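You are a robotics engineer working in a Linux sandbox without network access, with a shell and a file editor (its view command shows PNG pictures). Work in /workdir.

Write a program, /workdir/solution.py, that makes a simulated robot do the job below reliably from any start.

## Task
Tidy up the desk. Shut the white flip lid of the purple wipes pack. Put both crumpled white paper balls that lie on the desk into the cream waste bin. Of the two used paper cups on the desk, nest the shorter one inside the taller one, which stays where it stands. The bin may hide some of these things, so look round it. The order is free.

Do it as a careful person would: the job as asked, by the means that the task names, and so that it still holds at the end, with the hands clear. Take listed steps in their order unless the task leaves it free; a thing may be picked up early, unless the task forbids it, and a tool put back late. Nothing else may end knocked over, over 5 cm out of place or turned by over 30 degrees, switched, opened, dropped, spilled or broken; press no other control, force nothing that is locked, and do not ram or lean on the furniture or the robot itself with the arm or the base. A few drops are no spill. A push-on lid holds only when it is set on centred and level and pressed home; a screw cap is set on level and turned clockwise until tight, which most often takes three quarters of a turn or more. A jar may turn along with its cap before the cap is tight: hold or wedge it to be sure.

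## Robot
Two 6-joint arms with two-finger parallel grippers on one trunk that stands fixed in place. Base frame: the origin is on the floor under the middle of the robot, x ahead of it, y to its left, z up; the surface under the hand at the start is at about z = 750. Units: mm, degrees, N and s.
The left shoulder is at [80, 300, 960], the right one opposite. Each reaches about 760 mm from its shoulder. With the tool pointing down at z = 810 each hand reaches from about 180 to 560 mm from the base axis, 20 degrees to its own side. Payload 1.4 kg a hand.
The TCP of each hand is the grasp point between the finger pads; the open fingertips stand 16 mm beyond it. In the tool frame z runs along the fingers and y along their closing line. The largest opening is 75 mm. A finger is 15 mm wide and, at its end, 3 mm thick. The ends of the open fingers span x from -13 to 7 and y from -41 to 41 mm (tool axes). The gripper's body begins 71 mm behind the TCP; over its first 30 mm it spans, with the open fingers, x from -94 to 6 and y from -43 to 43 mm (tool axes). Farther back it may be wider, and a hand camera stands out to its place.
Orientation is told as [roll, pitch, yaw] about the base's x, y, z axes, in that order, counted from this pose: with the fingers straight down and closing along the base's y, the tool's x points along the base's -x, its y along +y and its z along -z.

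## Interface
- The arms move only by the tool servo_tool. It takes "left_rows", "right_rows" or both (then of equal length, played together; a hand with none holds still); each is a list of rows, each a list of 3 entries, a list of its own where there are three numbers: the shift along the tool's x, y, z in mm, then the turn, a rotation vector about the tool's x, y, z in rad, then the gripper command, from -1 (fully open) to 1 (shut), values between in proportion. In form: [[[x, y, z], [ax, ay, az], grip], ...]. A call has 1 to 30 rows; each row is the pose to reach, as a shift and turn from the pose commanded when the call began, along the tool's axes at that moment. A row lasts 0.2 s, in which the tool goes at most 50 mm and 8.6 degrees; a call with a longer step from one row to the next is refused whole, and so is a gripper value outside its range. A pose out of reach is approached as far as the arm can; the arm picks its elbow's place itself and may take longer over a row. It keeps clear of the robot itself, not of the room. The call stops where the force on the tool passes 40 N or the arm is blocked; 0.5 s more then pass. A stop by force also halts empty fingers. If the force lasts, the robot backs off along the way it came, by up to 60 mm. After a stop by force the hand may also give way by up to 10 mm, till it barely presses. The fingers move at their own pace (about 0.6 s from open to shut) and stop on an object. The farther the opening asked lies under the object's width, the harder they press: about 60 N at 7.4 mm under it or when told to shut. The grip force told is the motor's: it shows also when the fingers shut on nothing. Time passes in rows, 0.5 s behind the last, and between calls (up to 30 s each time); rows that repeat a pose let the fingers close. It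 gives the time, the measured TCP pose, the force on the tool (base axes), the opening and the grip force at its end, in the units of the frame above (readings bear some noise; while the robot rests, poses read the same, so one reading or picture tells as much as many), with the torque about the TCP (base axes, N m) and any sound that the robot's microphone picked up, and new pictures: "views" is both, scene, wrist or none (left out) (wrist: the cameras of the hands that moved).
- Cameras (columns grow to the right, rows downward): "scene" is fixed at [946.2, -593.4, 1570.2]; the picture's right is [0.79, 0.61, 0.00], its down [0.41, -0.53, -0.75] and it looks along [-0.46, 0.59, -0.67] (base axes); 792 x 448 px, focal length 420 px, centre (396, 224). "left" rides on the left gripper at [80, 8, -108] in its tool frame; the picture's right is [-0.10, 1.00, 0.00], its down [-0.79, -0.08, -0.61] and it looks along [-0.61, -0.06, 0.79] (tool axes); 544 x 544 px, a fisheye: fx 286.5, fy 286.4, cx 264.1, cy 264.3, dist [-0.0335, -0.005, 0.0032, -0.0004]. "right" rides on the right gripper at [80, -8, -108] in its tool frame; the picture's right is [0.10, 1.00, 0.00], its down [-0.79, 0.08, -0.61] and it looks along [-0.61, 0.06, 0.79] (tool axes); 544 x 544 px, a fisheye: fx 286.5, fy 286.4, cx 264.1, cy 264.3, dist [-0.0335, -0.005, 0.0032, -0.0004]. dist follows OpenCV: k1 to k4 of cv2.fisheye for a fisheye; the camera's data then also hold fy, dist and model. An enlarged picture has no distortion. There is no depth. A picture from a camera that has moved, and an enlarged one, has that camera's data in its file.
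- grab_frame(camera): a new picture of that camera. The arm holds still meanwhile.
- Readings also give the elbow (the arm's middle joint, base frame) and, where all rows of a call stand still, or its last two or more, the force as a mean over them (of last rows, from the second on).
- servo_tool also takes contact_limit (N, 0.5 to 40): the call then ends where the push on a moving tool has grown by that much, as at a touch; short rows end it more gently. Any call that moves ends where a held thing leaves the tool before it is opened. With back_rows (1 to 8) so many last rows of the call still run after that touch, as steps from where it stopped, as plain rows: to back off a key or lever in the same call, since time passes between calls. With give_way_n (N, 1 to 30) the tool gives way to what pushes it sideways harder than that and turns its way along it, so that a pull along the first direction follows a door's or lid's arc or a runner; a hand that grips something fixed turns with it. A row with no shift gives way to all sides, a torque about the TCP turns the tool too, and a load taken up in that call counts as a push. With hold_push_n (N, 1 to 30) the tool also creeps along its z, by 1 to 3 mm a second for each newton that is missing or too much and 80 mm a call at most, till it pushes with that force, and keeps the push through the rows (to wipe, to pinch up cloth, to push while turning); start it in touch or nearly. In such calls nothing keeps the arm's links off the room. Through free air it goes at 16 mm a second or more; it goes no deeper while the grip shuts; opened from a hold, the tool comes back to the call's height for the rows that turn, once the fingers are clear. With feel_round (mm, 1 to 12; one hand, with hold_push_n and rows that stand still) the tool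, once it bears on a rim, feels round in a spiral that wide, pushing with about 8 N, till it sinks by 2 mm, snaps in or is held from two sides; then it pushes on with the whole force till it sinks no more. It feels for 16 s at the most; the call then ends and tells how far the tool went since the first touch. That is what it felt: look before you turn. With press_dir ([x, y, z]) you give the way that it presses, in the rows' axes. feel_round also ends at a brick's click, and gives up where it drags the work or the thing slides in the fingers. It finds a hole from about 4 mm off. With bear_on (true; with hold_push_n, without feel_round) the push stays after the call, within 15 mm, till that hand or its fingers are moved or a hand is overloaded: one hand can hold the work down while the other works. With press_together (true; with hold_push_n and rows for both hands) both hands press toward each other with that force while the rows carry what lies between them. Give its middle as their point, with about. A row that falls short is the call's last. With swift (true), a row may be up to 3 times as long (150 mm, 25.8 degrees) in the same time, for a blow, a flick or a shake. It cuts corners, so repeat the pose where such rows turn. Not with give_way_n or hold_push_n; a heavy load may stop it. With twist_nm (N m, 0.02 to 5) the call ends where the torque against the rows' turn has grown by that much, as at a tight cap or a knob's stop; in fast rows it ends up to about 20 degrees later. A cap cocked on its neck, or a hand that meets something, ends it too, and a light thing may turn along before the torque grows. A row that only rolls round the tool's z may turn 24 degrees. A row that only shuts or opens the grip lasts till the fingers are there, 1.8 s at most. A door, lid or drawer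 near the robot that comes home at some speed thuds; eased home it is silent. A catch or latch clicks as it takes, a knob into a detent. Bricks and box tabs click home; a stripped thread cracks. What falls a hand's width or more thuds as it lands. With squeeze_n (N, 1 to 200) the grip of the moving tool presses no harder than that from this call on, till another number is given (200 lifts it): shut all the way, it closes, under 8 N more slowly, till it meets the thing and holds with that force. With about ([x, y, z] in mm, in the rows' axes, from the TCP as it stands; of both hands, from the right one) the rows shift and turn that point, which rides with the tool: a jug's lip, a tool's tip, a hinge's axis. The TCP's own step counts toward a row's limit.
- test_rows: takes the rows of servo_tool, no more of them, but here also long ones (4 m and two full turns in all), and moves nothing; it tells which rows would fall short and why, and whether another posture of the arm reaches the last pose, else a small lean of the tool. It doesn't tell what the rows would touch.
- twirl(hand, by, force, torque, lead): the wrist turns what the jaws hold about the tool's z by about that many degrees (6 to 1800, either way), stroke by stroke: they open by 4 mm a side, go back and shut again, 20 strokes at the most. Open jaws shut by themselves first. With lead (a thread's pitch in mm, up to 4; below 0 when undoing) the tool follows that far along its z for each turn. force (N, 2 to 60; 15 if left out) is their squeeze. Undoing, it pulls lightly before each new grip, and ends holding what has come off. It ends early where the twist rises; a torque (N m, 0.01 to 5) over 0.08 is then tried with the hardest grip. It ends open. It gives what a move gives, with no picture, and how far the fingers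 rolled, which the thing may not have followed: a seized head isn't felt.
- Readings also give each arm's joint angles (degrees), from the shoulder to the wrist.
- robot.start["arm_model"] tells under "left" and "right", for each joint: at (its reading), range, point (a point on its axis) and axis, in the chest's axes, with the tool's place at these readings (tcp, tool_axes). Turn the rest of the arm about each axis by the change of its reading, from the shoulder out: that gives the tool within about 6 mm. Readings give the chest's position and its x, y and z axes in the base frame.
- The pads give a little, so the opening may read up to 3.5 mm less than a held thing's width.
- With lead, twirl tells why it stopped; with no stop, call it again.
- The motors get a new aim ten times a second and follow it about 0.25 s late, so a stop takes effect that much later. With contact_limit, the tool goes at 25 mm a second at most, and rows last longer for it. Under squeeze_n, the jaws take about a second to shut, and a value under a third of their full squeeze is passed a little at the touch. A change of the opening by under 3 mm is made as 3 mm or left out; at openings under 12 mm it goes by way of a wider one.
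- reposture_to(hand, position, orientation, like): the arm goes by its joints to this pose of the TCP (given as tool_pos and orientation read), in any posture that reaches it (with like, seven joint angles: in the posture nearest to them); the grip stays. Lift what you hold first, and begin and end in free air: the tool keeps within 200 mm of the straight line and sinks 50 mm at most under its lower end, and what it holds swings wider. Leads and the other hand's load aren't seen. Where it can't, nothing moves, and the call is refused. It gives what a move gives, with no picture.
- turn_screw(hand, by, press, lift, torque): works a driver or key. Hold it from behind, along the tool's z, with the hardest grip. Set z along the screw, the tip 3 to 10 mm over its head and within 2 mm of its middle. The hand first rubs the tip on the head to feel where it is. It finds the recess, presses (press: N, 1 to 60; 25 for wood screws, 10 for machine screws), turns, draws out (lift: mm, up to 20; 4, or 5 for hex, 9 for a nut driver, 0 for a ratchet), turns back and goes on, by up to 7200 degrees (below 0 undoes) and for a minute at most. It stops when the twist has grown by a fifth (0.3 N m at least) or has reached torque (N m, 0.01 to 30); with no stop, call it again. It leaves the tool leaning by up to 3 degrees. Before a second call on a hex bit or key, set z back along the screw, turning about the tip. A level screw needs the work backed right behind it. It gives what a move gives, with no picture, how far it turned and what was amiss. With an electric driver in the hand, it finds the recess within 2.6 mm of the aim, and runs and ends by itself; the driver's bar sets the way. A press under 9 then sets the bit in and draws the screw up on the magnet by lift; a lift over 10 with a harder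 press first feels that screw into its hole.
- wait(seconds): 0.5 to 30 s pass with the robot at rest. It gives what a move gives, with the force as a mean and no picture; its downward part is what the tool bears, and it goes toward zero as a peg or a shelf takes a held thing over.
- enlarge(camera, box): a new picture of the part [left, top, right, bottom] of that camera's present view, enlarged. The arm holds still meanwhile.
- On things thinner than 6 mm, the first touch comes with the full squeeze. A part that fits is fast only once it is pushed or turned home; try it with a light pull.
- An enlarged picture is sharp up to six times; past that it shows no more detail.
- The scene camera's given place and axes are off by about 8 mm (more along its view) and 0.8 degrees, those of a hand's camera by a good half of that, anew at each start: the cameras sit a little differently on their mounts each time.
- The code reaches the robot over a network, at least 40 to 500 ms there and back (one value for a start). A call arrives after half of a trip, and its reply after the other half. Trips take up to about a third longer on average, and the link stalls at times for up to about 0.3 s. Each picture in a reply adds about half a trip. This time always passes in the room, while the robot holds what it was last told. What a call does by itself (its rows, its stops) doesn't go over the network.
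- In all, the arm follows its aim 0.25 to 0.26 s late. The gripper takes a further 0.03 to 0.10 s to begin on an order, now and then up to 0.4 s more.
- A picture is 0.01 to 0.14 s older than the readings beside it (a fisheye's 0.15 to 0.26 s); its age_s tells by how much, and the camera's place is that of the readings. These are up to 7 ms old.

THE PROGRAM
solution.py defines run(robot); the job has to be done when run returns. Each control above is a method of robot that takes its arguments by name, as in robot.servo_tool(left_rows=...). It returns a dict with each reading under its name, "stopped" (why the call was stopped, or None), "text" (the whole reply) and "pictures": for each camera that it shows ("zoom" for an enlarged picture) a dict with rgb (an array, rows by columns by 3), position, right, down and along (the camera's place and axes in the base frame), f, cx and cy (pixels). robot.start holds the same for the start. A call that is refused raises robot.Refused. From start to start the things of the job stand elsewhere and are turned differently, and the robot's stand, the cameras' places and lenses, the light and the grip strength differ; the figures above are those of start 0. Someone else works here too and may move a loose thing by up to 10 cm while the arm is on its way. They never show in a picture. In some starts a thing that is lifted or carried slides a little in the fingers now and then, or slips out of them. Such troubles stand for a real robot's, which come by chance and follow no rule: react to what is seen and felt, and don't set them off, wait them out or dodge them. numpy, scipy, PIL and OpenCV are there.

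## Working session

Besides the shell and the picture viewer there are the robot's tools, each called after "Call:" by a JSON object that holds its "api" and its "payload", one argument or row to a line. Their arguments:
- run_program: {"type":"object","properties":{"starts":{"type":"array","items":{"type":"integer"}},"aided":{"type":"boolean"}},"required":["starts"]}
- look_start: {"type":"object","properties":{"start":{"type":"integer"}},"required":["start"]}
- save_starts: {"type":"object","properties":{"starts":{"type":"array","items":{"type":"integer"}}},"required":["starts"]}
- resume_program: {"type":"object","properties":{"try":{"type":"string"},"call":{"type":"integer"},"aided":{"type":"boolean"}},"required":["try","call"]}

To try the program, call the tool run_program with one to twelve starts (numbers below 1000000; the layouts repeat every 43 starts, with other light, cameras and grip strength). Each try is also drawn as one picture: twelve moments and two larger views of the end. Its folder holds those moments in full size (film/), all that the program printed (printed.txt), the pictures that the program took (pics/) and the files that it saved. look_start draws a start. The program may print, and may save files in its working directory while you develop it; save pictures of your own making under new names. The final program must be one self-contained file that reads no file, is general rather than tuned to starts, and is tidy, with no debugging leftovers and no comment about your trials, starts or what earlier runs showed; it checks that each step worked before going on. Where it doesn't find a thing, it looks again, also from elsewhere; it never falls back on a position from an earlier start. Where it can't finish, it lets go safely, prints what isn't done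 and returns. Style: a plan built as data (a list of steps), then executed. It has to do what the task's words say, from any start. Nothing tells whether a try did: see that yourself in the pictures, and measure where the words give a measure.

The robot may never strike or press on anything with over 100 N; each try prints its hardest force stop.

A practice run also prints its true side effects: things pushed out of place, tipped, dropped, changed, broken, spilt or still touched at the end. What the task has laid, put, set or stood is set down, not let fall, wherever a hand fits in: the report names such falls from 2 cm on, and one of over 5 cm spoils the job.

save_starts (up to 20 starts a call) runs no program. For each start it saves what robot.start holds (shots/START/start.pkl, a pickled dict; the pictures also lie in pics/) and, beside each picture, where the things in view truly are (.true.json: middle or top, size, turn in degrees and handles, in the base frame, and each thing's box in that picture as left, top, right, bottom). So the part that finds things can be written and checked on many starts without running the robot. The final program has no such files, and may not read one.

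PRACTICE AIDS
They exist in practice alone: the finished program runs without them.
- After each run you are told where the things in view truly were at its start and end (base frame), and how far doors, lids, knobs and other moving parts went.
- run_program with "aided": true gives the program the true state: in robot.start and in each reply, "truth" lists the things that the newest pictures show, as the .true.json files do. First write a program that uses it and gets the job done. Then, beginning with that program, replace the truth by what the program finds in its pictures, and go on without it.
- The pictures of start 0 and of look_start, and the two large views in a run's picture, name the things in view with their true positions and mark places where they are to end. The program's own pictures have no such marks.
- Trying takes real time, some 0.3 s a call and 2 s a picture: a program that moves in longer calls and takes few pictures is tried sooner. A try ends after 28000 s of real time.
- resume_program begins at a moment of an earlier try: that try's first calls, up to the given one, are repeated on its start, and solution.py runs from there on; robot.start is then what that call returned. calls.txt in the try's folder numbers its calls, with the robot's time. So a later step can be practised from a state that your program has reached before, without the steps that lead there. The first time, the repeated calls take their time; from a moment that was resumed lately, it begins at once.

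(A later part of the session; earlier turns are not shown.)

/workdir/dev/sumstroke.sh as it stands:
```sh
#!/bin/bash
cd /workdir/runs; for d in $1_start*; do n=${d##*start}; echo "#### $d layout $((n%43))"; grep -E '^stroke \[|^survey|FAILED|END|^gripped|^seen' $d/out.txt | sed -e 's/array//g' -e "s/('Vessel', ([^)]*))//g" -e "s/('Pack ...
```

Call:
{"api": "run_program", "payload": {
  "starts": [444027,555010,666036,777019,556007,667003]
}}

```text
start 444027: the program ran to its end; ended at 306 s after 207 calls; force stops 0; side effects: none; picture: runs/059_start444027/film.png
truly, at the start (base frame, mm): wipes lid middle [710.0, 204.0, 845.0], turned to 100.0 degrees (shut 0.0, open 150.0); paper ball middle [772.0, -298.0, 773.0]; waste bin middle [503.0, -56.0, 878.0], turned 67.0 degrees; paper ball middle [537.0, 205.0, 768.0]; used paper cup middle [535.0, -347.0, 799.0], turned -23.0 degrees; tall used paper cup middle [687.0, -276.0, 808.0], turned 22.0 degrees; wet wipe middle [710.0, 170.0, 799.0], its own corners [[642.0, 132.0, 798.0], [643.0, 203.0, 802.0], [778.0, 203.0, 802.0], [777.0, 132.0, 798.0]], 36% lying open; wet wipes pack middle [710.0, 170.0, 781.0], turned -90.0 degrees; charging plug middle [715.0, -469.0, 754.0], turned 90.0 degrees
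truly, at the end (base frame, mm): wipes lid middle [710.0, 169.0, 816.0], turned to -0.0 degrees (shut 0.0, open 150.0); paper ball middle [468.0, -83.0, 777.0]; waste bin middle [503.0, -56.0, 878.0], turned 67.0 degrees; used paper cup middle [687.0, -276.0, 848.0], turned -17.0 degrees; tall used paper cup middle [687.0, -276.0, 808.0], turned 22.0 degrees
truly, parts that move: wipes lid turns from 0 (shut) to 150 (open) degrees: 100 at the start, -0 to 100 on the way, -0 at the end; small notebook cover turns from 0 (shut) to 175 (open) degrees: -0 at the start, -0 to -0 on the way, -0 at the end; earbud case lid turns from 0 (shut) to 105 (open) degrees: -0 at the start, -0 to -0 on the way, -0 at the end; forward arrow key slides from 0 (shut) to 1 (open) mm: -0 at the start, -0 to -0 on the way, -0 at the end; ctrl key slides from 0 (shut) to 1 (open) mm: -0 at the start, -0 to -0 on the way, -0 at the end; fn key slides from 0 (shut) to 1 (open) mm: -0 at the start, -0 to -0 on the way, -0 at the end; click pad slides from 0 (shut) to 1 (open) mm: -0 at the start, -0 to -0 on the way, -0 at the end; lock key slides from 0 (shut) to 1 (open) mm: -0 at the start, -0 to -0 on the way, -0 at the end
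Could not put the other paper ball into the bin this time: there is too little room at a paper ball.
Could not put the other paper ball into the bin this time: there is too little room at a paper ball.
The desk is tidy.

start 555010: the program ran to its end; ended at 352 s after 215 calls; force stops 0; side effects: none; picture: runs/059_start555010/film.png
truly, at the start (base frame, mm): wipes lid middle [710.0, 204.0, 845.0], turned to 100.0 degrees (shut 0.0, open 150.0); paper ball middle [772.0, -298.0, 773.0]; waste bin middle [503.0, -56.0, 878.0], turned 67.0 degrees; paper ball middle [537.0, 205.0, 768.0]; used paper cup middle [535.0, -347.0, 799.0], turned -23.0 degrees; tall used paper cup middle [687.0, -276.0, 808.0], turned 22.0 degrees; binned tissue middle [502.0, -72.0, 765.0], its own corners [[527.0, -120.0, 795.0], [595.0, -54.0, 760.0], [469.0, -38.0, 786.0], [419.0, -95.0, 754.0]], 71% lying open; discarded note middle [493.0, -17.0, 754.0], its own corners [[535.0, -52.0, 754.0], [527.0, 24.0, 754.0], [452.0, 17.0, 754.0], [459.0, -59.0, 754.0]], 100% lying open; wet wipe middle [710.0, 170.0, 799.0], its own corners [[642.0, 132.0, 798.0], [643.0, 203.0, 802.0], [778.0, 203.0, 802.0], [777.0, 132.0, 798.0]], 36% lying open; wet wipes pack middle [710.0, 170.0, 781.0], turned -90.0 degrees
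truly, at the end (base frame, mm): wipes lid middle [710.0, 169.0, 816.0], turned to -0.0 degrees (shut 0.0, open 150.0); paper ball middle [532.0, -115.0, 784.0]; waste bin middle [503.0, -56.0, 878.0], turned 67.0 degrees; paper ball middle [461.0, -40.0, 772.0]; used paper cup middle [687.0, -276.0, 846.0], turned -19.0 degrees; tall used paper cup middle [687.0, -276.0, 808.0], turned 22.0 degrees; binned tissue middle [502.0, -71.0, 760.0], its own corners [[538.0, -126.0, 764.0], [596.0, -53.0, 760.0], [469.0, -29.0, 755.0], [419.0, -93.0, 754.0]], 75% lying open
truly, parts that move: wipes lid turns from 0 (shut) to 150 (open) degrees: 100 at the start, -0 to 100 on the way, -0 at the end; small notebook cover turns from 0 (shut) to 175 (open) degrees: -0 at the start, -0 to -0 on the way, -0 at the end; earbud case lid turns from 0 (shut) to 105 (open) degrees: -0 at the start, -0 to -0 on the way, -0 at the end; ctrl key slides from 0 (shut) to 1 (open) mm: -0 at the start, -0 to -0 on the way, -0 at the end; fn key slides from 0 (shut) to 1 (open) mm: -0 at the start, -0 to -0 on the way, -0 at the end; click pad slides from 0 (shut) to 1 (open) mm: -0 at the start, -0 to -0 on the way, -0 at the end; shift key slides from 0 (shut) to 1 (open) mm: -0 at the start, -0 to -0 on the way, -0 at the end; lock key slides from 0 (shut) to 1 (open) mm: -0 at the start, -0 to -0 on the way, -0 at the end
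Could not put the other paper ball into the bin this time: there is too little room at a paper ball.
Could not put the other paper ball into the bin this time: there is too little room at a paper ball.
Could not put the other paper ball into the bin this time: there is too little room at a paper ball.
Could not put the other paper ball into the bin this time: there is too little room at a paper ball.
The desk is tidy.

start 666036: the program ran to its end; ended at 401 s after 213 calls; force stops 0; side effects: none; picture: runs/059_start666036/film.png
truly, at the start (base frame, mm): wipes lid middle [710.0, 204.0, 845.0], turned to 100.0 degrees (shut 0.0, open 150.0); paper ball middle [772.0, -298.0, 773.0]; waste bin middle [503.0, -56.0, 878.0], turned 67.0 degrees; paper ball middle [537.0, 205.0, 768.0]; used paper cup middle [535.0, -347.0, 799.0], turned -23.0 degrees; tall used paper cup middle [687.0, -276.0, 808.0], turned 22.0 degrees; binned tissue middle [502.0, -72.0, 765.0], its own corners [[527.0, -120.0, 795.0], [595.0, -54.0, 760.0], [469.0, -38.0, 786.0], [419.0, -95.0, 754.0]], 71% lying open; wet wipe middle [710.0, 170.0, 799.0], its own corners [[642.0, 132.0, 798.0], [643.0, 203.0, 802.0], [778.0, 203.0, 802.0], [777.0, 132.0, 798.0]], 36% lying open; wet wipes pack middle [710.0, 170.0, 781.0], turned -90.0 degrees; charging plug middle [715.0, -469.0, 754.0], turned 90.0 degrees
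truly, at the end (base frame, mm): wipes lid middle [710.0, 169.0, 816.0], turned to -0.0 degrees (shut 0.0, open 150.0); paper ball middle [500.0, -91.0, 783.0]; waste bin middle [503.0, -56.0, 878.0], turned 67.0 degrees; used paper cup middle [687.0, -276.0, 843.0], turned -23.0 degrees; tall used paper cup middle [687.0, -276.0, 808.0], turned 22.0 degrees; binned tissue middle [503.0, -72.0, 761.0], its own corners [[532.0, -113.0, 782.0], [596.0, -55.0, 761.0], [466.0, -38.0, 755.0], [420.0, -97.0, 754.0]], 74% lying open
truly, parts that move: wipes lid turns from 0 (shut) to 150 (open) degrees: 100 at the start, -0 to 100 on the way, -0 at the end; small notebook cover turns from 0 (shut) to 175 (open) degrees: -0 at the start, -0 to -0 on the way, -0 at the end; earbud case lid turns from 0 (shut) to 105 (open) degrees: -0 at the start, -0 to -0 on the way, -0 at the end; forward arrow key slides from 0 (shut) to 1 (open) mm: -0 at the start, -0 to -0 on the way, -0 at the end; down arrow key slides from 0 (shut) to 1 (open) mm: -0 at the start, -0 to -0 on the way, -0 at the end; end key slides from 0 (shut) to 1 (open) mm: -0 at the start, -0 to -0 on the way, -0 at the end; up arrow key slides from 0 (shut) to 1 (open) mm: -0 at the start, -0 to -0 on the way, -0 at the end; click pad slides from 0 (shut) to 1 (open) mm: -0 at the start, -0 to -0 on the way, -0 at the end
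Could not put the other paper ball into the bin this time: there is too little room at a paper ball.
Could not put the other paper ball into the bin this time: there is too little room at a paper ball.
The desk is tidy.

start 777019: the program ran to its end; ended at 387 s after 235 calls; force stops 0; side effects: none; picture: runs/059_start777019/film.png
truly, at the start (base frame, mm): wipes lid middle [710.0, 204.0, 845.0], turned to 100.0 degrees (shut 0.0, open 150.0); paper ball middle [772.0, -298.0, 773.0]; waste bin middle [503.0, -56.0, 878.0], turned 67.0 degrees; paper ball middle [537.0, 205.0, 768.0]; used paper cup middle [535.0, -347.0, 799.0], turned -23.0 degrees; tall used paper cup middle [687.0, -276.0, 808.0], turned 22.0 degrees; wet wipe middle [710.0, 170.0, 799.0], its own corners [[642.0, 132.0, 798.0], [643.0, 203.0, 802.0], [778.0, 203.0, 802.0], [777.0, 132.0, 798.0]], 36% lying open; wet wipes pack middle [710.0, 170.0, 781.0], turned -90.0 degrees; charging plug middle [715.0, -469.0, 754.0], turned 90.0 degrees
truly, at the end (base frame, mm): wipes lid middle [710.0, 169.0, 816.0], turned to -0.0 degrees (shut 0.0, open 150.0); paper ball middle [477.0, -118.0, 784.0]; waste bin middle [503.0, -56.0, 878.0], turned 67.0 degrees; used paper cup middle [687.0, -276.0, 847.0], turned -20.0 degrees; tall used paper cup middle [687.0, -276.0, 808.0], turned 21.0 degrees
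truly, parts that move: wipes lid turns from 0 (shut) to 150 (open) degrees: 100 at the start, -0 to 100 on the way, -0 at the end; small notebook cover turns from 0 (shut) to 175 (open) degrees: -0 at the start, -0 to -0 on the way, -0 at the end; earbud case lid turns from 0 (shut) to 105 (open) degrees: -0 at the start, -0 to -0 on the way, -0 at the end; forward arrow key slides from 0 (shut) to 1 (open) mm: -0 at the start, -0 to -0 on the way, -0 at the end; ctrl key slides from 0 (shut) to 1 (open) mm: -0 at the start, -0 to -0 on the way, -0 at the end; fn key slides from 0 (shut) to 1 (open) mm: -0 at the start, -0 to -0 on the way, -0 at the end; click pad slides from 0 (shut) to 1 (open) mm: -0 at the start, -0 to -0 on the way, -0 at the end; lock key slides from 0 (shut) to 1 (open) mm: -0 at the start, -0 to -0 on the way, -0 at the end
Could not put the other paper ball into the bin this time: there is too little room at a paper ball.
Could not put the other paper ball into the bin this time: there is too little room at a paper ball.
Could not put the other paper ball into the bin this time: there is too little room at a paper ball.
Could not put the other paper ball into the bin this time: there is too little room at a paper ball.
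The desk is tidy.

start 556007: the program ran to its end; ended at 320 s after 175 calls; force stops 0; side effects: none; picture: runs/059_start556007/film.png
truly, at the start (base frame, mm): wipes lid middle [710.0, 204.0, 845.0], turned to 100.0 degrees (shut 0.0, open 150.0); paper ball middle [772.0, -298.0, 773.0]; waste bin middle [504.0, -69.0, 878.0], turned 94.0 degrees; paper ball middle [537.0, 205.0, 768.0]; used paper cup middle [510.0, -353.0, 799.0], turned 60.0 degrees; tall used paper cup middle [706.0, -218.0, 808.0], turned 1.0 degrees; wet wipe middle [710.0, 170.0, 799.0], its own corners [[642.0, 132.0, 798.0], [643.0, 203.0, 802.0], [778.0, 203.0, 802.0], [777.0, 132.0, 798.0]], 36% lying open; wet wipes pack middle [710.0, 170.0, 781.0], turned -90.0 degrees; charging plug middle [715.0, -469.0, 754.0], turned 90.0 degrees
truly, at the end (base frame, mm): wipes lid middle [710.0, 169.0, 816.0], turned to -0.0 degrees (shut 0.0, open 150.0); paper ball middle [470.0, -124.0, 779.0]; waste bin middle [504.0, -69.0, 878.0], turned 94.0 degrees; used paper cup middle [704.0, -218.0, 843.0], turned 86.0 degrees; tall used paper cup middle [704.0, -218.0, 808.0], turned -4.0 degrees
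truly, parts that move: wipes lid turns from 0 (shut) to 150 (open) degrees: 100 at the start, -0 to 100 on the way, -0 at the end; small notebook cover turns from 0 (shut) to 175 (open) degrees: -0 at the start, -0 to -0 on the way, -0 at the end; earbud case lid turns from 0 (shut) to 105 (open) degrees: -0 at the start, -0 to -0 on the way, -0 at the end; ctrl key slides from 0 (shut) to 1 (open) mm: -0 at the start, -0 to -0 on the way, -0 at the end; fn key slides from 0 (shut) to 1 (open) mm: -0 at the start, -0 to -0 on the way, -0 at the end; click pad slides from 0 (shut) to 1 (open) mm: -0 at the start, -0 to -0 on the way, -0 at the end; lock key slides from 0 (shut) to 1 (open) mm: -0 at the start, -0 to -0 on the way, -0 at the end; shift key slides from 0 (shut) to 1 (open) mm: -0 at the start, -0 to -0 on the way, -0 at the end
Could not put the other paper ball into the bin this time: there is too little room at a paper ball.
The desk is tidy.

start 667003: the program ran to its end; ended at 254 s after 169 calls; force stops 0; side effects: none; picture: runs/059_start667003/film.png
truly, at the start (base frame, mm): wipes lid middle [710.0, 204.0, 845.0], turned to 100.0 degrees (shut 0.0, open 150.0); paper ball middle [772.0, -298.0, 773.0]; waste bin middle [503.0, -82.0, 878.0], turned 96.0 degrees; paper ball middle [537.0, 205.0, 768.0]; used paper cup middle [547.0, -411.0, 799.0], turned 98.0 degrees; tall used paper cup middle [710.0, -216.0, 808.0], turned -9.0 degrees; binned tissue middle [510.0, -97.0, 765.0], its own corners [[555.0, -127.0, 795.0], [583.0, -36.0, 760.0], [465.0, -82.0, 786.0], [448.0, -156.0, 754.0]], 72% lying open; discarded note middle [476.0, -53.0, 754.0], its own corners [[529.0, -63.0, 754.0], [486.0, 0.0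, 754.0], [423.0, -43.0, 754.0], [466.0, -105.0, 754.0]], 100% lying open; wet wipe middle [710.0, 170.0, 799.0], its own corners [[642.0, 132.0, 798.0], [643.0, 203.0, 802.0], [778.0, 203.0, 802.0], [777.0, 132.0, 798.0]], 36% lying open; wet wipes pack middle [710.0, 170.0, 781.0], turned -90.0 degrees; charging plug middle [715.0, -469.0, 754.0], turned 90.0 degrees
truly, at the end (base frame, mm): wipes lid middle [710.0, 169.0, 816.0], turned to -0.0 degrees (shut 0.0, open 150.0); paper ball middle [559.0, -115.0, 781.0]; waste bin middle [503.0, -82.0, 878.0], turned 96.0 degrees; paper ball middle [470.0, -61.0, 773.0]; used paper cup middle [710.0, -216.0, 849.0], turned 132.0 degrees; tall used paper cup middle [710.0, -216.0, 808.0], turned -10.0 degrees; binned tissue middle [508.0, -98.0, 761.0], its own corners [[572.0, -131.0, 767.0], [579.0, -29.0, 756.0], [453.0, -87.0, 764.0], [450.0, -157.0, 754.0]], 74% lying open; discarded note middle [473.0, -50.0, 754.0], its own corners [[526.0, -59.0, 754.0], [481.0, 3.0, 754.0], [420.0, -41.0, 754.0], [464.0, -103.0, 754.0]], 100% lying open
truly, parts that move: wipes lid turns from 0 (shut) to 150 (open) degrees: 100 at the start, -0 to 100 on the way, -0 at the end; small notebook cover turns from 0 (shut) to 175 (open) degrees: -0 at the start, -0 to -0 on the way, -0 at the end; earbud case lid turns from 0 (shut) to 105 (open) degrees: -0 at the start, -0 to -0 on the way, -0 at the end; ctrl key slides from 0 (shut) to 1 (open) mm: -0 at the start, -0 to -0 on the way, -0 at the end; fn key slides from 0 (shut) to 1 (open) mm: -0 at the start, -0 to -0 on the way, -0 at the end; shift key slides from 0 (shut) to 1 (open) mm: -0 at the start, -0 to -0 on the way, -0 at the end; lock key slides from 0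 (shut) to 1 (open) mm: -0 at the start, -0 to -0 on the way, -0 at the end; alt key slides from 0 (shut) to 1 (open) mm: -0 at the start, -0 to -0 on the way, -0 at the end
Could not put the other paper ball into the bin this time: there is too little room at a paper ball.
The desk is tidy.
```

```bash
cd /workdir; dev/sumstroke.sh 059
```

```text
#### 059_start444027 layout 9
survey [] ('Ball', ([ 764.4, -290.2, 772.4]))
S ([ 743.9, -300.6, 787.6]) ([ 717.5, -357. , 787.6]) 8.18
survey [] ('Ball', ([ 747.5, -308.3, 771.8]))
S ([ 746.8, -306.4, 787.7]) ([ 698.9, -373.5, 787.7]) 11.86
survey [] ('Ball', ([ 725.3, -348.6, 772.4]))
seen [1.2 2.2 0. ] 7.2
gripped 30.4
survey [] 
END [] 27.16 240
#### 059_start555010 layout 9
survey [] ('Ball', ([ 773.2, -294.5, 772.4]))
S ([ 752.7, -304.8, 787.6]) ([ 725.9, -361.1, 787.6]) 6.26
survey [] ('Ball', ([ 751.2, -319.2, 771.8]))
S ([ 751.7, -319.8, 787.7]) ([ 683.5, -367.7, 787.7]) 17.52
survey [] ('Ball', ([ 741.4, -338.3, 771.8]))
S ([ 741.9, -337.3, 789.8]) ([ 691. , -402.2, 789.8]) 25.65
survey [] ('Ball', ([ 711.6, -378.6, 771.8]))
seen [2. 3.2 0. ] 18.5
gripped 29.4
survey [] 
END [] 33.44 244
#### 059_start556007 layout 17
survey [] ('Ball', ([ 769. , -295.7, 772.4]))
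S ([ 770.5, -297.1, 791.2]) ([ 691.1, -323.9, 791.2]) 30.86
survey [] ('Ball', ([ 725.8, -308.2, 772.4]))
seen [0.8 1.3 0. ] 12.39
gripped 36.8
survey [] 
END [] 25.8 242
#### 059_start666036 layout 9
survey [] ('Ball', ([ 765.3, -320.8, 772.4]))
S ([ 744.7, -330.7, 787.6]) ([ 715.8, -386. , 787.6]) 9.22
survey [] ('Ball', ([ 757. , -351.2, 769.8]))
S ([ 750.3, -352.4, 786.1]) ([ 704.7, -413.4, 786.1]) 15.28
survey [] ('Ball', ([ 726. , -369.1, 772.4]))
S ([ 727.8, -370.1, 791.8]) ([ 656.3, -412.8, 791.8]) 27.49
survey [] ('Ball', ([ 692.1, -398.6, 771.1]))
seen [1.7 6.6 0. ] 14.77
gripped 36.3
survey [] 
END [] 31.04 238
#### 059_start667003 layout 30
survey [] ('Ball', ([ 749.5, -282.2, 772.4]))
S ([ 751.5, -284.8, 792.1]) ([ 667.5, -287. , 792.1]) 28.19
survey [] ('Ball', ([ 703. , -281.1, 772.4]))
seen [2.4 1.8 0. ] 10.84
gripped 33.3
survey [] 
END [] 26.11 248
#### 059_start777019 layout 9
survey [] ('Ball', ([ 773.5, -301. , 772.4]))
S ([ 753. , -311.2, 787.6]) ([ 725.7, -367.3, 787.6]) 8.42
survey [] ('Ball', ([ 773.7, -299.8, 772.4]))
FAILED there is too little room at a paper ball 
FAILED there is too little room at a paper ball 
S ([ 753.5, -309.9, 789.1]) ([ 726.3, -366. , 789.1]) 6.81
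survey [] ('Ball', ([ 754.4, -309.6, 771.8]))
S ([ 742.1, -315.9, 787.7]) ([ 706.3, -376.1, 787.7]) 12.15
survey [] ('Ball', ([ 725.9, -336.1, 772.4]))
S ([ 727.7, -338. , 790.8]) ([ 658.4, -384.1, 790.8]) 25.31
survey [] ('Ball', ([ 696.4, -371.8, 771.8]))
seen [0.3 3.2 0. ] 9.78
gripped 38.2
survey [] 
END [] 34.17 240
```

```bash
cd /workdir; python3 -c "
f=lambda k,b:b+(k-b)%43
for n,ks in enumerate([(5,10,18,19,20,37,38,41),(2,21,22,23,8,40,33,35),(0,3,4,6,7,11,12,13),(14,15,16,24,25,26,27,28),(29,31,32,34,36,39,42)]):
    print([f(k,121000+100000*n+9000*i) for i,k in enumerate(ks)])"
```

```text
[121007, 130042, 139037, 148025, 157013, 166017, 175005, 184038]
[221022, 230028, 239016, 248004, 257019, 266038, 275018, 284007]
[321038, 330028, 339016, 348005, 357036, 366027, 375015, 384003]
[421027, 430015, 439003, 448041, 457029, 466017, 475005, 484036]
[521017, 530006, 539037, 548026, 557015, 566005, 575038]
```

Call:
{"api": "run_program", "payload": {
  "starts": [121007,130042,139037,148025,157013,166017,175005,184038]
}}

```text
start 121007: the program ran to its end; ended at 265 s after 150 calls; force stops 0; side effects: none; picture: runs/060_start121007/film.png
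truly, at the start (base frame, mm): wipes lid middle [710.0, 254.0, 845.0], turned to 100.0 degrees (shut 0.0, open 150.0); paper ball middle [772.0, -248.0, 773.0]; waste bin middle [559.0, -8.0, 878.0], turned 169.0 degrees; paper ball middle [537.0, 255.0, 768.0]; used paper cup middle [507.0, -274.0, 799.0], turned 91.0 degrees; tall used paper cup middle [766.0, -95.0, 808.0], turned -85.0 degrees; discarded note middle [523.0, -25.0, 754.0], its own corners [[548.0, 22.0, 754.0], [475.0, 0.0, 754.0], [498.0, -73.0, 754.0], [571.0, -50.0, 754.0]], 100% lying open; wet wipe middle [710.0, 220.0, 799.0], its own corners [[642.0, 182.0, 798.0], [643.0, 253.0, 802.0], [778.0, 253.0, 802.0], [777.0, 182.0, 798.0]], 36% lying open; wet wipes pack middle [710.0, 220.0, 781.0], turned -90.0 degrees; charging plug middle [715.0, -419.0, 754.0], turned 90.0 degrees; binned tissue middle [575.0, -6.0, 765.0], its own corners [[617.0, 28.0, 795.0], [537.0, 82.0, 760.0], [548.0, -44.0, 786.0], [615.0, -82.0, 754.0]], 71% lying open
truly, at the end (base frame, mm): wipes lid middle [710.0, 219.0, 816.0], turned to -0.0 degrees (shut 0.0, open 150.0); paper ball middle [542.0, 10.0, 778.0]; waste bin middle [559.0, -8.0, 878.0], turned 169.0 degrees; used paper cup middle [765.0, -95.0, 848.0], turned 149.0 degrees; tall used paper cup middle [766.0, -95.0, 808.0], turned -84.0 degrees
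truly, parts that move: wipes lid turns from 0 (shut) to 150 (open) degrees: 100 at the start, -0 to 100 on the way, -0 at the end; small notebook cover turns from 0 (shut) to 175 (open) degrees: -0 at the start, -0 to -0 on the way, -0 at the end; earbud case lid turns from 0 (shut) to 105 (open) degrees: -0 at the start, -0 to -0 on the way, -0 at the end; click pad slides from 0 (shut) to 1 (open) mm: -0 at the start, -0 to -0 on the way, -0 at the end; space key slides from 0 (shut) to 1 (open) mm: -0 at the start, -0 to -0 on the way, -0 at the end; second shift key slides from 0 (shut) to 1 (open) mm: -0 at the start, -0 to -0 on the way, -0 at the end; laptop lid turns from 0 (shut) to 115 (open) degrees: 115.5 at the start, 115.5 to 115.5 on the way, 115.5 at the end; shift key slides from 0 (shut) to 1 (open) mm: -0 at the start, -0 to -0 on the way, -0 at the end
Could not shut the lid of the wipes pack this time: the left arm was held up: it lags behind.
The desk is tidy.

start 130042: the program ran to its end; ended at 275 s after 145 calls; force stops 0; side effects: none; picture: runs/060_start130042/film.png
truly, at the start (base frame, mm): wipes lid middle [710.0, 254.0, 845.0], turned to 100.0 degrees (shut 0.0, open 150.0); paper ball middle [772.0, -248.0, 773.0]; waste bin middle [511.0, -23.0, 878.0], turned 81.0 degrees; paper ball middle [537.0, 255.0, 768.0]; used paper cup middle [647.0, -226.0, 799.0], turned -102.0 degrees; tall used paper cup middle [757.0, -123.0, 808.0], turned 65.0 degrees; binned tissue middle [514.0, -39.0, 765.0], its own corners [[550.0, -80.0, 795.0], [600.0, 2.0, 760.0], [474.0, -13.0, 786.0], [440.0, -82.0, 754.0]], 71% lying open; wet wipe middle [710.0, 220.0, 799.0], its own corners [[642.0, 182.0, 798.0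], [643.0, 253.0, 802.0], [778.0, 253.0, 802.0], [777.0, 182.0, 798.0]], 36% lying open; wet wipes pack middle [710.0, 220.0, 781.0], turned -90.0 degrees; charging plug middle [715.0, -419.0, 754.0], turned 90.0 degrees
truly, at the end (base frame, mm): wipes lid middle [711.0, 219.0, 816.0], turned to -0.0 degrees (shut 0.0, open 150.0); paper ball middle [472.0, -69.0, 780.0]; waste bin middle [511.0, -23.0, 878.0], turned 81.0 degrees; paper ball middle [485.0, -13.0, 772.0]; used paper cup middle [757.0, -123.0, 848.0], turned -77.0 degrees; tall used paper cup middle [757.0, -123.0, 808.0], turned 65.0 degrees
truly, parts that move: wipes lid turns from 0 (shut) to 150 (open) degrees: 100 at the start, -0 to 100 on the way, -0 at the end; small notebook cover turns from 0 (shut) to 175 (open) degrees: -0 at the start, -0 to -0 on the way, -0 at the end; earbud case lid turns from 0 (shut) to 105 (open) degrees: -0 at the start, -0 to -0 on the way, -0 at the end; ctrl key slides from 0 (shut) to 1 (open) mm: -0 at the start, -0 to -0 on the way, -0 at the end; fn key slides from 0 (shut) to 1 (open) mm: -0 at the start, -0 to -0 on the way, -0 at the end; click pad slides from 0 (shut) to 1 (open) mm: -0 at the start, -0 to -0 on the way, -0 at the end; lock key slides from 0 (shut) to 1 (open) mm: -0 at the start, -0 to -0 on the way, -0 at the end; shift key slides from 0 (shut) to 1 (open) mm: -0 at the start, -0 to -0 on the way, -0 at the end
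Could not put the other paper ball into the bin this time: there is too little room at a paper ball.
The desk is tidy.

start 139037: the program ran to its end; ended at 263 s after 151 calls; force stops 0; side effects: none; picture: runs/060_start139037/film.png
truly, at the start (base frame, mm): wipes lid middle [710.0, 204.0, 845.0], turned to 100.0 degrees (shut 0.0, open 150.0); paper ball middle [772.0, -298.0, 773.0]; waste bin middle [515.0, -54.0, 878.0], turned 71.0 degrees; paper ball middle [537.0, 205.0, 768.0]; used paper cup middle [590.0, -317.0, 799.0], turned 55.0 degrees; tall used paper cup middle [738.0, -137.0, 808.0], turned 110.0 degrees; wet wipe middle [710.0, 170.0, 799.0], its own corners [[642.0, 132.0, 798.0], [643.0, 203.0, 802.0], [778.0, 203.0, 802.0], [777.0, 132.0, 798.0]], 36% lying open; wet wipes pack middle [710.0, 170.0, 781.0], turned -90.0 degrees; charging plug middle [715.0, -469.0, 754.0], turned 90.0 degrees
truly, at the end (base frame, mm): wipes lid middle [710.0, 169.0, 816.0], turned to -0.0 degrees (shut 0.0, open 150.0); paper ball middle [488.0, -117.0, 781.0]; waste bin middle [515.0, -54.0, 878.0], turned 71.0 degrees; used paper cup middle [737.0, -138.0, 844.0], turned 106.0 degrees; tall used paper cup middle [737.0, -138.0, 808.0], turned 106.0 degrees
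truly, parts that move: wipes lid turns from 0 (shut) to 150 (open) degrees: 100 at the start, -0 to 100 on the way, -0 at the end; small notebook cover turns from 0 (shut) to 175 (open) degrees: -0 at the start, -0 to -0 on the way, -0 at the end; earbud case lid turns from 0 (shut) to 105 (open) degrees: -0 at the start, -0 to -0 on the way, -0 at the end; forward arrow key slides from 0 (shut) to 1 (open) mm: -0 at the start, -0 to -0 on the way, -0 at the end; down arrow key slides from 0 (shut) to 1 (open) mm: -0 at the start, -0 to -0 on the way, -0 at the end; end key slides from 0 (shut) to 1 (open) mm: -0 at the start, -0 to -0 on the way, -0 at the end; ctrl key slides from 0 (shut) to 1 (open) mm: -0 at the start, -0 to -0 on the way, -0 at the end; fn key slides from 0 (shut) to 1 (open) mm: -0 at the start, -0 to -0 on the way, -0 at the end
Could not put the other paper ball into the bin this time: there is too little room at a paper ball.
The desk is tidy.

start 148025: the program ran to its end; ended at 248 s after 148 calls; force stops 0; side effects: none; picture: runs/060_start148025/film.png
truly, at the start (base frame, mm): wipes lid middle [710.0, 254.0, 845.0], turned to 100.0 degrees (shut 0.0, open 150.0); paper ball middle [772.0, -248.0, 773.0]; waste bin middle [524.0, -20.0, 878.0], turned -164.0 degrees; paper ball middle [537.0, 255.0, 768.0]; used paper cup middle [598.0, -282.0, 799.0], turned -85.0 degrees; tall used paper cup middle [750.0, -50.0, 808.0], turned -161.0 degrees; wet wipe middle [710.0, 220.0, 799.0], its own corners [[642.0, 182.0, 798.0], [643.0, 253.0, 802.0], [778.0, 253.0, 802.0], [777.0, 182.0, 798.0]], 36% lying open; wet wipes pack middle [710.0, 220.0, 781.0], turned -90.0 degrees; binned tissue middle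 [538.0, -11.0, 765.0], its own corners [[560.0, 39.0, 795.0], [465.0, 51.0, 760.0], [530.0, -58.0, 787.0], [607.0, -61.0, 754.0]], 72% lying open; charging plug middle [715.0, -419.0, 754.0], turned 90.0 degrees
truly, at the end (base frame, mm): wipes lid middle [713.0, 219.0, 816.0], turned to -0.0 degrees (shut 0.0, open 150.0); paper ball middle [465.0, -50.0, 783.0]; waste bin middle [524.0, -20.0, 878.0], turned -164.0 degrees; paper ball middle [489.0, -8.0, 772.0]; used paper cup middle [752.0, -53.0, 843.0], turned -35.0 degrees; tall used paper cup middle [752.0, -52.0, 808.0], turned -170.0 degrees
truly, parts that move: wipes lid turns from 0 (shut) to 150 (open) degrees: 100 at the start, -0 to 100 on the way, -0 at the end; small notebook cover turns from 0 (shut) to 175 (open) degrees: -0 at the start, -0 to -0 on the way, -0 at the end; earbud case lid turns from 0 (shut) to 105 (open) degrees: -0 at the start, -0 to -0 on the way, -0 at the end; ctrl key slides from 0 (shut) to 1 (open) mm: -0 at the start, -0 to -0 on the way, -0 at the end; fn key slides from 0 (shut) to 1 (open) mm: -0 at the start, -0 to -0 on the way, -0 at the end; click pad slides from 0 (shut) to 1 (open) mm: -0 at the start, -0 to -0 on the way, -0 at the end; lock key slides from 0 (shut) to 1 (open) mm: -0 at the start, -0 to -0 on the way, -0 at the end; shift key slides from 0 (shut) to 1 (open) mm: -0 at the start, -0 to -0 on the way, -0 at the end
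Could not put the other paper ball into the bin this time: there is too little room at a paper ball.
The desk is tidy.

start 157013: the program ran to its end; ended at 220 s after 141 calls; force stops 0; side effects: none; picture: runs/060_start157013/film.png
truly, at the start (base frame, mm): wipes lid middle [710.0, 254.0, 845.0], turned to 100.0 degrees (shut 0.0, open 150.0); paper ball middle [772.0, -248.0, 773.0]; waste bin middle [482.0, -18.0, 878.0], turned 94.0 degrees; paper ball middle [537.0, 255.0, 768.0]; used paper cup middle [587.0, -252.0, 799.0], turned -175.0 degrees; tall used paper cup middle [732.0, -47.0, 808.0], turned -101.0 degrees; binned tissue middle [488.0, -33.0, 765.0], its own corners [[533.0, -64.0, 795.0], [563.0, 26.0, 760.0], [444.0, -16.0, 786.0], [426.0, -91.0, 754.0]], 72% lying open; wet wipe middle [710.0, 220.0, 799.0], its own corners [[642.0, 182.0, 798.0], [643.0, 253.0, 802.0], [778.0, 253.0, 802.0], [777.0, 182.0, 798.0]], 36% lying open; wet wipes pack middle [710.0, 220.0, 781.0], turned -90.0 degrees; charging plug middle [715.0, -419.0, 754.0], turned 90.0 degrees
truly, at the end (base frame, mm): wipes lid middle [712.0, 219.0, 816.0], turned to -0.0 degrees (shut 0.0, open 150.0); paper ball middle [421.0, -35.0, 781.0]; waste bin middle [482.0, -18.0, 878.0], turned 94.0 degrees; used paper cup middle [731.0, -46.0, 843.0], turned -124.0 degrees; tall used paper cup middle [731.0, -46.0, 808.0], turned -101.0 degrees
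truly, parts that move: wipes lid turns from 0 (shut) to 150 (open) degrees: 100 at the start, -0 to 100 on the way, -0 at the end; small notebook cover turns from 0 (shut) to 175 (open) degrees: -0 at the start, -0 to -0 on the way, -0 at the end; earbud case lid turns from 0 (shut) to 105 (open) degrees: -0 at the start, -0 to -0 on the way, -0 at the end; click pad slides from 0 (shut) to 1 (open) mm: -0 at the start, -0 to -0 on the way, -0 at the end; shift key slides from 0 (shut) to 1 (open) mm: -0 at the start, -0 to -0 on the way, -0 at the end; space key slides from 0 (shut) to 1 (open) mm: -0 at the start, -0 to -0 on the way, -0 at the end; ctrl key slides from 0 (shut) to 1 (open) mm: -0 at the start, -0 to -0 on the way, -0 at the end; caps key slides from 0 (shut) to 1 (open) mm: -0 at the start, -0 to -0 on the way, -0 at the end
Could not put the other paper ball into the bin this time: there is too little room at a paper ball.
The desk is tidy.

start 166017: the program ran to its end; ended at 278 s after 183 calls; force stops 0; side effects: none; picture: runs/060_start166017/film.png
truly, at the start (base frame, mm): wipes lid middle [710.0, 154.0, 845.0], turned to 100.0 degrees (shut 0.0, open 150.0); paper ball middle [772.0, -348.0, 773.0]; waste bin middle [517.0, -76.0, 878.0], turned -180.0 degrees; paper ball middle [537.0, 155.0, 768.0]; used paper cup middle [578.0, -303.0, 799.0], turned 47.0 degrees; tall used paper cup middle [722.0, -215.0, 808.0], turned 121.0 degrees; wet wipe middle [710.0, 120.0, 799.0], its own corners [[642.0, 82.0, 798.0], [643.0, 153.0, 802.0], [778.0, 153.0, 802.0], [777.0, 82.0, 798.0]], 36% lying open; wet wipes pack middle [710.0, 120.0, 781.0], turned -90.0 degrees; charging plug middle [715.0, -519.0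, 754.0], turned 90.0 degrees
truly, at the end (base frame, mm): wipes lid middle [710.0, 119.0, 816.0], turned to -0.0 degrees (shut 0.0, open 150.0); waste bin middle [517.0, -76.0, 878.0], turned -180.0 degrees; used paper cup middle [722.0, -215.0, 843.0], turned 77.0 degrees; tall used paper cup middle [722.0, -215.0, 808.0], turned 122.0 degrees
truly, parts that move: wipes lid turns from 0 (shut) to 150 (open) degrees: 100 at the start, -0 to 100 on the way, -0 at the end; small notebook cover turns from 0 (shut) to 175 (open) degrees: -0 at the start, -0 to -0 on the way, -0 at the end; forward arrow key slides from 0 (shut) to 1 (open) mm: -0 at the start, -0 to -0 on the way, -0 at the end; down arrow key slides from 0 (shut) to 1 (open) mm: -0 at the start, -0 to -0 on the way, -0 at the end; up arrow key slides from 0 (shut) to 1 (open) mm: -0 at the start, -0 to -0 on the way, -0 at the end; back arrow key slides from 0 (shut) to 1 (open) mm: -0 at the start, -0 to -0 on the way, -0 at the end; second shift key slides from 0 (shut) to 1 (open) mm: -0 at the start, -0 to -0 on the way, -0 at the end; click pad slides from 0 (shut) to 1 (open) mm: -0 at the start, -0 to -0 on the way, -0 at the end
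Could not put the other paper ball into the bin this time: there is too little room at a paper ball.
Could not put the other paper ball into the bin this time: there is too little room at a paper ball.
Could not put the other paper ball into the bin this time: there is too little room at a paper ball.
Could not put the other paper ball into the bin this time: there is too little room at a paper ball.
Could not put the other paper ball into the bin this time: there is too little room at a paper ball.
Could not put the other paper ball into the bin this time: there is too little room at a paper ball.
Could not put the other paper ball into the bin this time: there is too little room at a paper ball.
Could not put the other paper ball into the bin this time: there is too little room at a paper ball.
Could not put the other paper ball into the bin this time: there is too little room at a paper ball.
Not done: put the other paper ball into the bin.

start 175005: the program ran to its end; ended at 274 s after 178 calls; force stops 0; side effects: none; picture: runs/060_start175005/film.png
truly, at the start (base frame, mm): wipes lid middle [710.0, 254.0, 845.0], turned to 100.0 degrees (shut 0.0, open 150.0); paper ball middle [772.0, -248.0, 773.0]; waste bin middle [530.0, 0.0, 878.0], turned -90.0 degrees; paper ball middle [537.0, 255.0, 768.0]; used paper cup middle [628.0, -195.0, 799.0], turned -10.0 degrees; tall used paper cup middle [749.0, -97.0, 808.0], turned -133.0 degrees; binned tissue middle [525.0, 15.0, 765.0], its own corners [[483.0, 50.0, 795.0], [446.0, -38.0, 760.0], [568.0, -4.0, 786.0], [592.0, 69.0, 754.0]], 72% lying open; wet wipe middle [710.0, 220.0, 799.0], its own corners [[642.0, 182.0, 798.0], [643.0, 253.0, 802.0], [778.0, 253.0, 802.0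], [777.0, 182.0, 798.0]], 36% lying open; wet wipes pack middle [710.0, 220.0, 781.0], turned -90.0 degrees
truly, at the end (base frame, mm): wipes lid middle [710.0, 219.0, 816.0], turned to -0.0 degrees (shut 0.0, open 150.0); paper ball middle [518.0, -65.0, 780.0]; waste bin middle [530.0, 0.0, 878.0], turned -90.0 degrees; used paper cup middle [749.0, -98.0, 843.0], turned 22.0 degrees; tall used paper cup middle [749.0, -97.0, 808.0], turned -135.0 degrees
truly, parts that move: wipes lid turns from 0 (shut) to 150 (open) degrees: 100 at the start, -0 to 100 on the way, -0 at the end; small notebook cover turns from 0 (shut) to 175 (open) degrees: -0 at the start, -0 to -0 on the way, -0 at the end; earbud case lid turns from 0 (shut) to 105 (open) degrees: -0 at the start, -0 to -0 on the way, -0 at the end; ctrl key slides from 0 (shut) to 1 (open) mm: -0 at the start, -0 to -0 on the way, -0 at the end; fn key slides from 0 (shut) to 1 (open) mm: -0 at the start, -0 to -0 on the way, -0 at the end; click pad slides from 0 (shut) to 1 (open) mm: -0 at the start, -0 to -0 on the way, -0 at the end; lock key slides from 0 (shut) to 1 (open) mm: -0 at the start, -0 to -0 on the way, -0 at the end; shift key slides from 0 (shut) to 1 (open) mm: -0 at the start, -0 to -0 on the way, -0 at the end
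Could not put the other paper ball into the bin this time: there is too little room at a paper ball.
The desk is tidy.

start 184038: the program ran to its end; ended at 238 s after 143 calls; force stops 0; side effects: none; picture: runs/060_start184038/film.png
truly, at the start (base frame, mm): wipes lid middle [710.0, 154.0, 845.0], turned to 100.0 degrees (shut 0.0, open 150.0); paper ball middle [772.0, -348.0, 773.0]; waste bin middle [487.0, -99.0, 878.0], turned 178.0 degrees; paper ball middle [537.0, 155.0, 768.0]; used paper cup middle [691.0, -404.0, 799.0], turned 102.0 degrees; tall used paper cup middle [759.0, -194.0, 808.0], turned 30.0 degrees; wet wipe middle [710.0, 120.0, 799.0], its own corners [[642.0, 82.0, 798.0], [643.0, 153.0, 802.0], [778.0, 153.0, 802.0], [777.0, 82.0, 798.0]], 36% lying open; wet wipes pack middle [710.0, 120.0, 781.0], turned -90.0 degrees; charging plug middle [715.0, -519.0, 754.0], turned 90.0 degrees
truly, at the end (base frame, mm): wipes lid middle [710.0, 119.0, 816.0], turned to -0.0 degrees (shut 0.0, open 150.0); paper ball middle [433.0, -132.0, 781.0]; waste bin middle [487.0, -99.0, 878.0], turned 178.0 degrees; used paper cup middle [758.0, -195.0, 843.0], turned 143.0 degrees; tall used paper cup middle [758.0, -195.0, 808.0], turned 31.0 degrees
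truly, parts that move: wipes lid turns from 0 (shut) to 150 (open) degrees: 100 at the start, -0 to 100 on the way, -0 at the end; small notebook cover turns from 0 (shut) to 175 (open) degrees: -0 at the start, -0 to -0 on the way, -0 at the end; earbud case lid turns from 0 (shut) to 105 (open) degrees: -0 at the start, -0 to -0 on the way, -0 at the end; click pad slides from 0 (shut) to 1 (open) mm: -0 at the start, -0 to -0 on the way, -0 at the end; space key slides from 0 (shut) to 1 (open) mm: -0 at the start, -0 to -0 on the way, -0 at the end; ctrl key slides from 0 (shut) to 1 (open) mm: -0 at the start, -0 to -0 on the way, -0 at the end; fn key slides from 0 (shut) to 1 (open) mm: -0 at the start, -0 to -0 on the way, -0 at the end; shift key slides from 0 (shut) to 1 (open) mm: -0 at the start, -0 to -0 on the way, -0 at the end
Could not put the other paper ball into the bin this time: there is too little room at a paper ball.
The desk is tidy.
```

```bash
cd /workdir; dev/sumstroke.sh 060; grep -H FAILED runs/060*/out.txt | grep -v "too little room" | cut -c1-200
```

```text
#### 060_start121007 layout 5
END [] 21.52 222
#### 060_start130042 layout 10
END [] 43.17 246
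#### 060_start139037 layout 18
END [] 20.23 231
#### 060_start148025 layout 19
END [] 21.27 248
#### 060_start157013 layout 20
END [] 20.61 231
#### 060_start166017 layout 37
survey [] ('Ball', ([ 750.3, -360.9, 771.8])) ('Ball', ([ 911.2, -224.4, 769.8]))
S ([ 752.3, -358.2, 792.1]) ([ 670.7, -377.5, 792.1]) 31.2
survey [] ('Ball', ([ 708.6, -368.5, 772.4])) ('Ball', ([ 912.3, -224.8, 769.8]))
seen [ 2.2 -0.3 0. ] 28.12
gripped 35.2
survey [] ('Ball', ([ 912.3, -224.8, 769.8]))
FAILED there is too little room at a paper ball 
FAILED there is too little room at a paper ball 
FAILED there is too little room at a paper ball 
FAILED there is too little room at a paper ball 
FAILED there is too little room at a paper ball 
FAILED there is too little room at a paper ball 
FAILED there is too little room at a paper ball 
FAILED there is too little room at a paper ball 
END [''] 41.21 239
#### 060_start175005 layout 38
survey [] ('Ball', ([ 779.9, -250.9, 772.4]))
S ([ 781.5, -250.9, 792.1]) ([ 697.7, -256.6, 792.1]) 26.15
survey [] ('Ball', ([ 734.9, -254.5, 772.4]))
seen [ 3.3 -3.8 0. ] 21.29
gripped 37.8
survey [] 
END [] 28.01 246
#### 060_start184038 layout 41
END [] 19.61 216
runs/060_start121007/out.txt:FAILED shut the lid of the wipes pack the left arm was held up: it lags behind 
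```

```bash
cd /workdir; grep -n -B14 -A16 "FAILED shut" runs/060_start121007/out.txt | cut -c1-220; grep -nE "survey" runs/060_start166017/out.txt | cut -c1-60 | head; grep -n "WORK_AREA =" src/*.py; cat src/75_lid.py
```

```text
52-cups (array([ 498.6, -271.7,  750. ]), 1.12, 0.68) (array([751.4, -95.1, 750. ]), 0.74, 1.12)
53-pack [700. 226. 750.] 0.0 0.63 [699. 227. 750.] 1.0 0.51
54-[view 18 survey]
55-survey [] ('Vessel', array([548.6,  -4. , 877.5])) ('Vessel', array([ 498.6, -271.7,  799. ])) ('Vessel', array([757.4, -90.2, 807.5])) ('Pack', array([699., 227., 784.]))
56-== shut the lid of the wipes pack 12
57-lid left -10.0 50.0 24.27
58-look left True [-3.6 -0.5 -2.8] [  0.5   0.1   0.8  -6.2  -2.5   1.7  -0.1   0.5   0.4 -10.3   6.7   1.7   1.1   0.9] [  6.4  58.2  51.8  27.6 -11.2  10.2]
59-[view 19 look]
60-lid seen [11. -6.  0.] 3.0 0.35 [15.  3.  0.] 3.0 0.19
61-[view 20 lid]
62-[view 21 lid]
63-press 14 [ 0.4 -0.1  1. ] [ 6.7  1.1 15.9] [-7.2, 1.2, 0.7] None False
64-press 26 [0.4 0.  1. ] [ 9.3 -0.7  8.5] [0.2, 0.7, 4.2] None False
65-press 40 [ 0.6 -0.   1. ] [ 0.7 -3.   3. ] [6.0, -0.1, 3.1] None True
66:FAILED shut the lid of the wipes pack the left arm was held up: it lags behind 
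67-== look over the desk
68-  anchor [ 0.  -0.8  2.5 -1.3  0.   0. ]
69-cups (array([ 498.7, -271.6,  750. ]), 1.15, 0.65) (array([751.3, -95.1, 750. ]), 0.75, 1.13)
70-[view 22 survey]
71-survey [] ('Vessel', array([548.5,  -4. , 877.5])) ('Vessel', array([ 498.7, -271.6,  799. ])) ('Vessel', array([757.4, -90.2, 807.5])) ('Pack', array([710., 221., 784.]))
72-== nest the short cup in the tall one 12
73-nest plan left 38 -52.5 68.0 0.0 27.32 -inf max 27.59 -inf
74-nest plan right 38 20.0 68.0 7.0 19.61 9.34 max 90.91 19.42
75-nest plan right 33 -15.0 70.0 7.0 19.35 12.37 max 90.91 19.42
76-nest plan right 28 22.5 72.0 7.0 18.91 14.13 max 90.91 19.42
77-nest plan right 22 -20.0 74.0 3.5 21.11 11.07 max 90.91 19.42
78-look right False [0. 0. 0.] [ 0.3 -0.3 -0.3 -1.7 -1.   3.6  0.2  0.3  0.5 -7.8  4.8  0.2  0.1  0.6] [ 18.7  25.1 155.2 -64.5 -30.7   9.3]
79-[view 23 look]
80-[view 24 cup]
81-cup 98.0 [ 497.4 -270.1  749. ] [-2.2  2.  -1. ] [-0.6 -1.   0. ] 0.79
82-[view 25 cup]
6:[view 0 survey]
11:survey [] ('Vessel', array([499.5, -87.6, 877.5])) ('Vess
36:[view 11 survey]
37:survey [] ('Vessel', array([499.5, -87.6, 877.5])) ('Vess
56:[view 16 survey]
57:survey [] ('Vessel', array([499.4, -87.6, 877.5])) ('Vess
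98:[view 31 survey]
99:survey [] ('Vessel', array([499.4, -87.6, 877.5])) ('Vess
151:[view 33 survey]
152:survey [] ('Vessel', array([499.4, -87.5, 877.5])) ('Ves
src/10_head.py:22:WORK_AREA = np.array([[290.0, -590.0], [910.0, 450.0]])
# ---------------------------------------------------------------- shutting the lid

# The way of the fingertips, from the hinge: across the pack and up.  It starts behind the lid and ends on it.
LID_SWEEP = np.array([[0, 46, 47], [0, -4, 42], [0, -36, 34], [0, -43, 14], [0, -43, 3]], float)
LID_PRESSES = (14, 26, 40, 55, 70, 85)  # how far the hand is aimed into the lid, in turn, till the catch clicks


def lid_sweep(pack, axes):
    return [pack.place(Pack.HINGE + point) - axes @ [3, 0, 16] for point in LID_SWEEP]


def lid_grips(desk, arm):
    pack = desk.pack
    yaw, tilt = grid(span(60, 5), np.arange(10, 60, 2.5)).T
    axes = attitude(yaw, tilt)
    sweep = lid_sweep(pack, axes)
    rating = desk.room(arm, pack, opening=0).rate(axes, *sweep, sweep[-1] - 30 * UP, sweep[-1] + 50 * UP)
    rating = np.minimum(rating, desk.room(arm, opening=0).rate(axes, sweep[0], lid_lookout(pack, axes)))
    score = np.minimum(rating, 25) - 0.1 * tilt - 6 * np.abs(np.sin(np.radians(yaw - pack.yaw)))
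    best = score.argmax()
    note("lid", arm.side, yaw[best], tilt[best], rating[best]) if rating[best] > 0 else 0  #D
    yield Grip(score[best], rating[best], arm, pack, axes[best], 0)


def lid_lookout(pack, axes):
    return lid_sweep(pack, axes)[0] + 55 * heading(pack.yaw + 90) - 25 * axes[..., 2]


def press_lid(arm, touch, axes):
    """Press straight down on the lid, ever harder, till its catch clicks.  The soft arm gives way up and ahead."""
    give = UP + 0.5 * axes[:, 2] * [1, 1, 0]
    for depth in LID_PRESSES:
        aim = touch - depth * give
        reply = arm.play([arm.solve(aim, axes)[0]], pace=3, contact_limit=25)
        note("press", depth, give, arm.posture().tcp - touch, reply[arm.side + "_force"], reply["stopped"], "click" in reply["text"])  #D
        if "click" in reply["text"]:
            return True
        lag = arm.posture().tcp - aim
        give = np.r_[(lag[:2] / max(lag[2], depth)).clip(-0.7, 0.7), 1]
    return False


def shut_lid(desk, least_room):
    if not desk.pack:
        raise Failed("the wipes pack is not to be found")
    grip = best_grip([grip for arm in desk.arms for grip in lid_grips(desk, arm)], least_room, "the wipes pack")
    arm, axes, pack, desk.surveyed = grip.arm, grip.axes, grip.thing, False
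    desk.tried.append(pack)
    arm.grip(0, rows=6, squeeze_n=15)
    desk.room(arm).go(lid_lookout(pack, axes), axes)
    view = desk.look(arm)
    pack = sight_pack(view, pack)
    keep("lid", view, pack)  #D
    if not pack:
        raise Failed("the wipes pack is not where it was")
    *swing, touch = lid_sweep(pack, axes)
    for place in swing:
        arm.move(arm.line(place, axes), pace=8, within=5)
    desk.pack = Pack(pack.foot, pack.yaw, lid_open=False)
    keep("lid", arm.view(), pack)  #D
    desk.clicked = press_lid(arm, touch, axes)
    arm.move(arm.line(touch + 50 * UP, axes), pace=10, within=10)
    keep("lid", arm.view(), pack)  #D
    if not desk.clicked:
        raise Failed("the lid's catch did not click")
```

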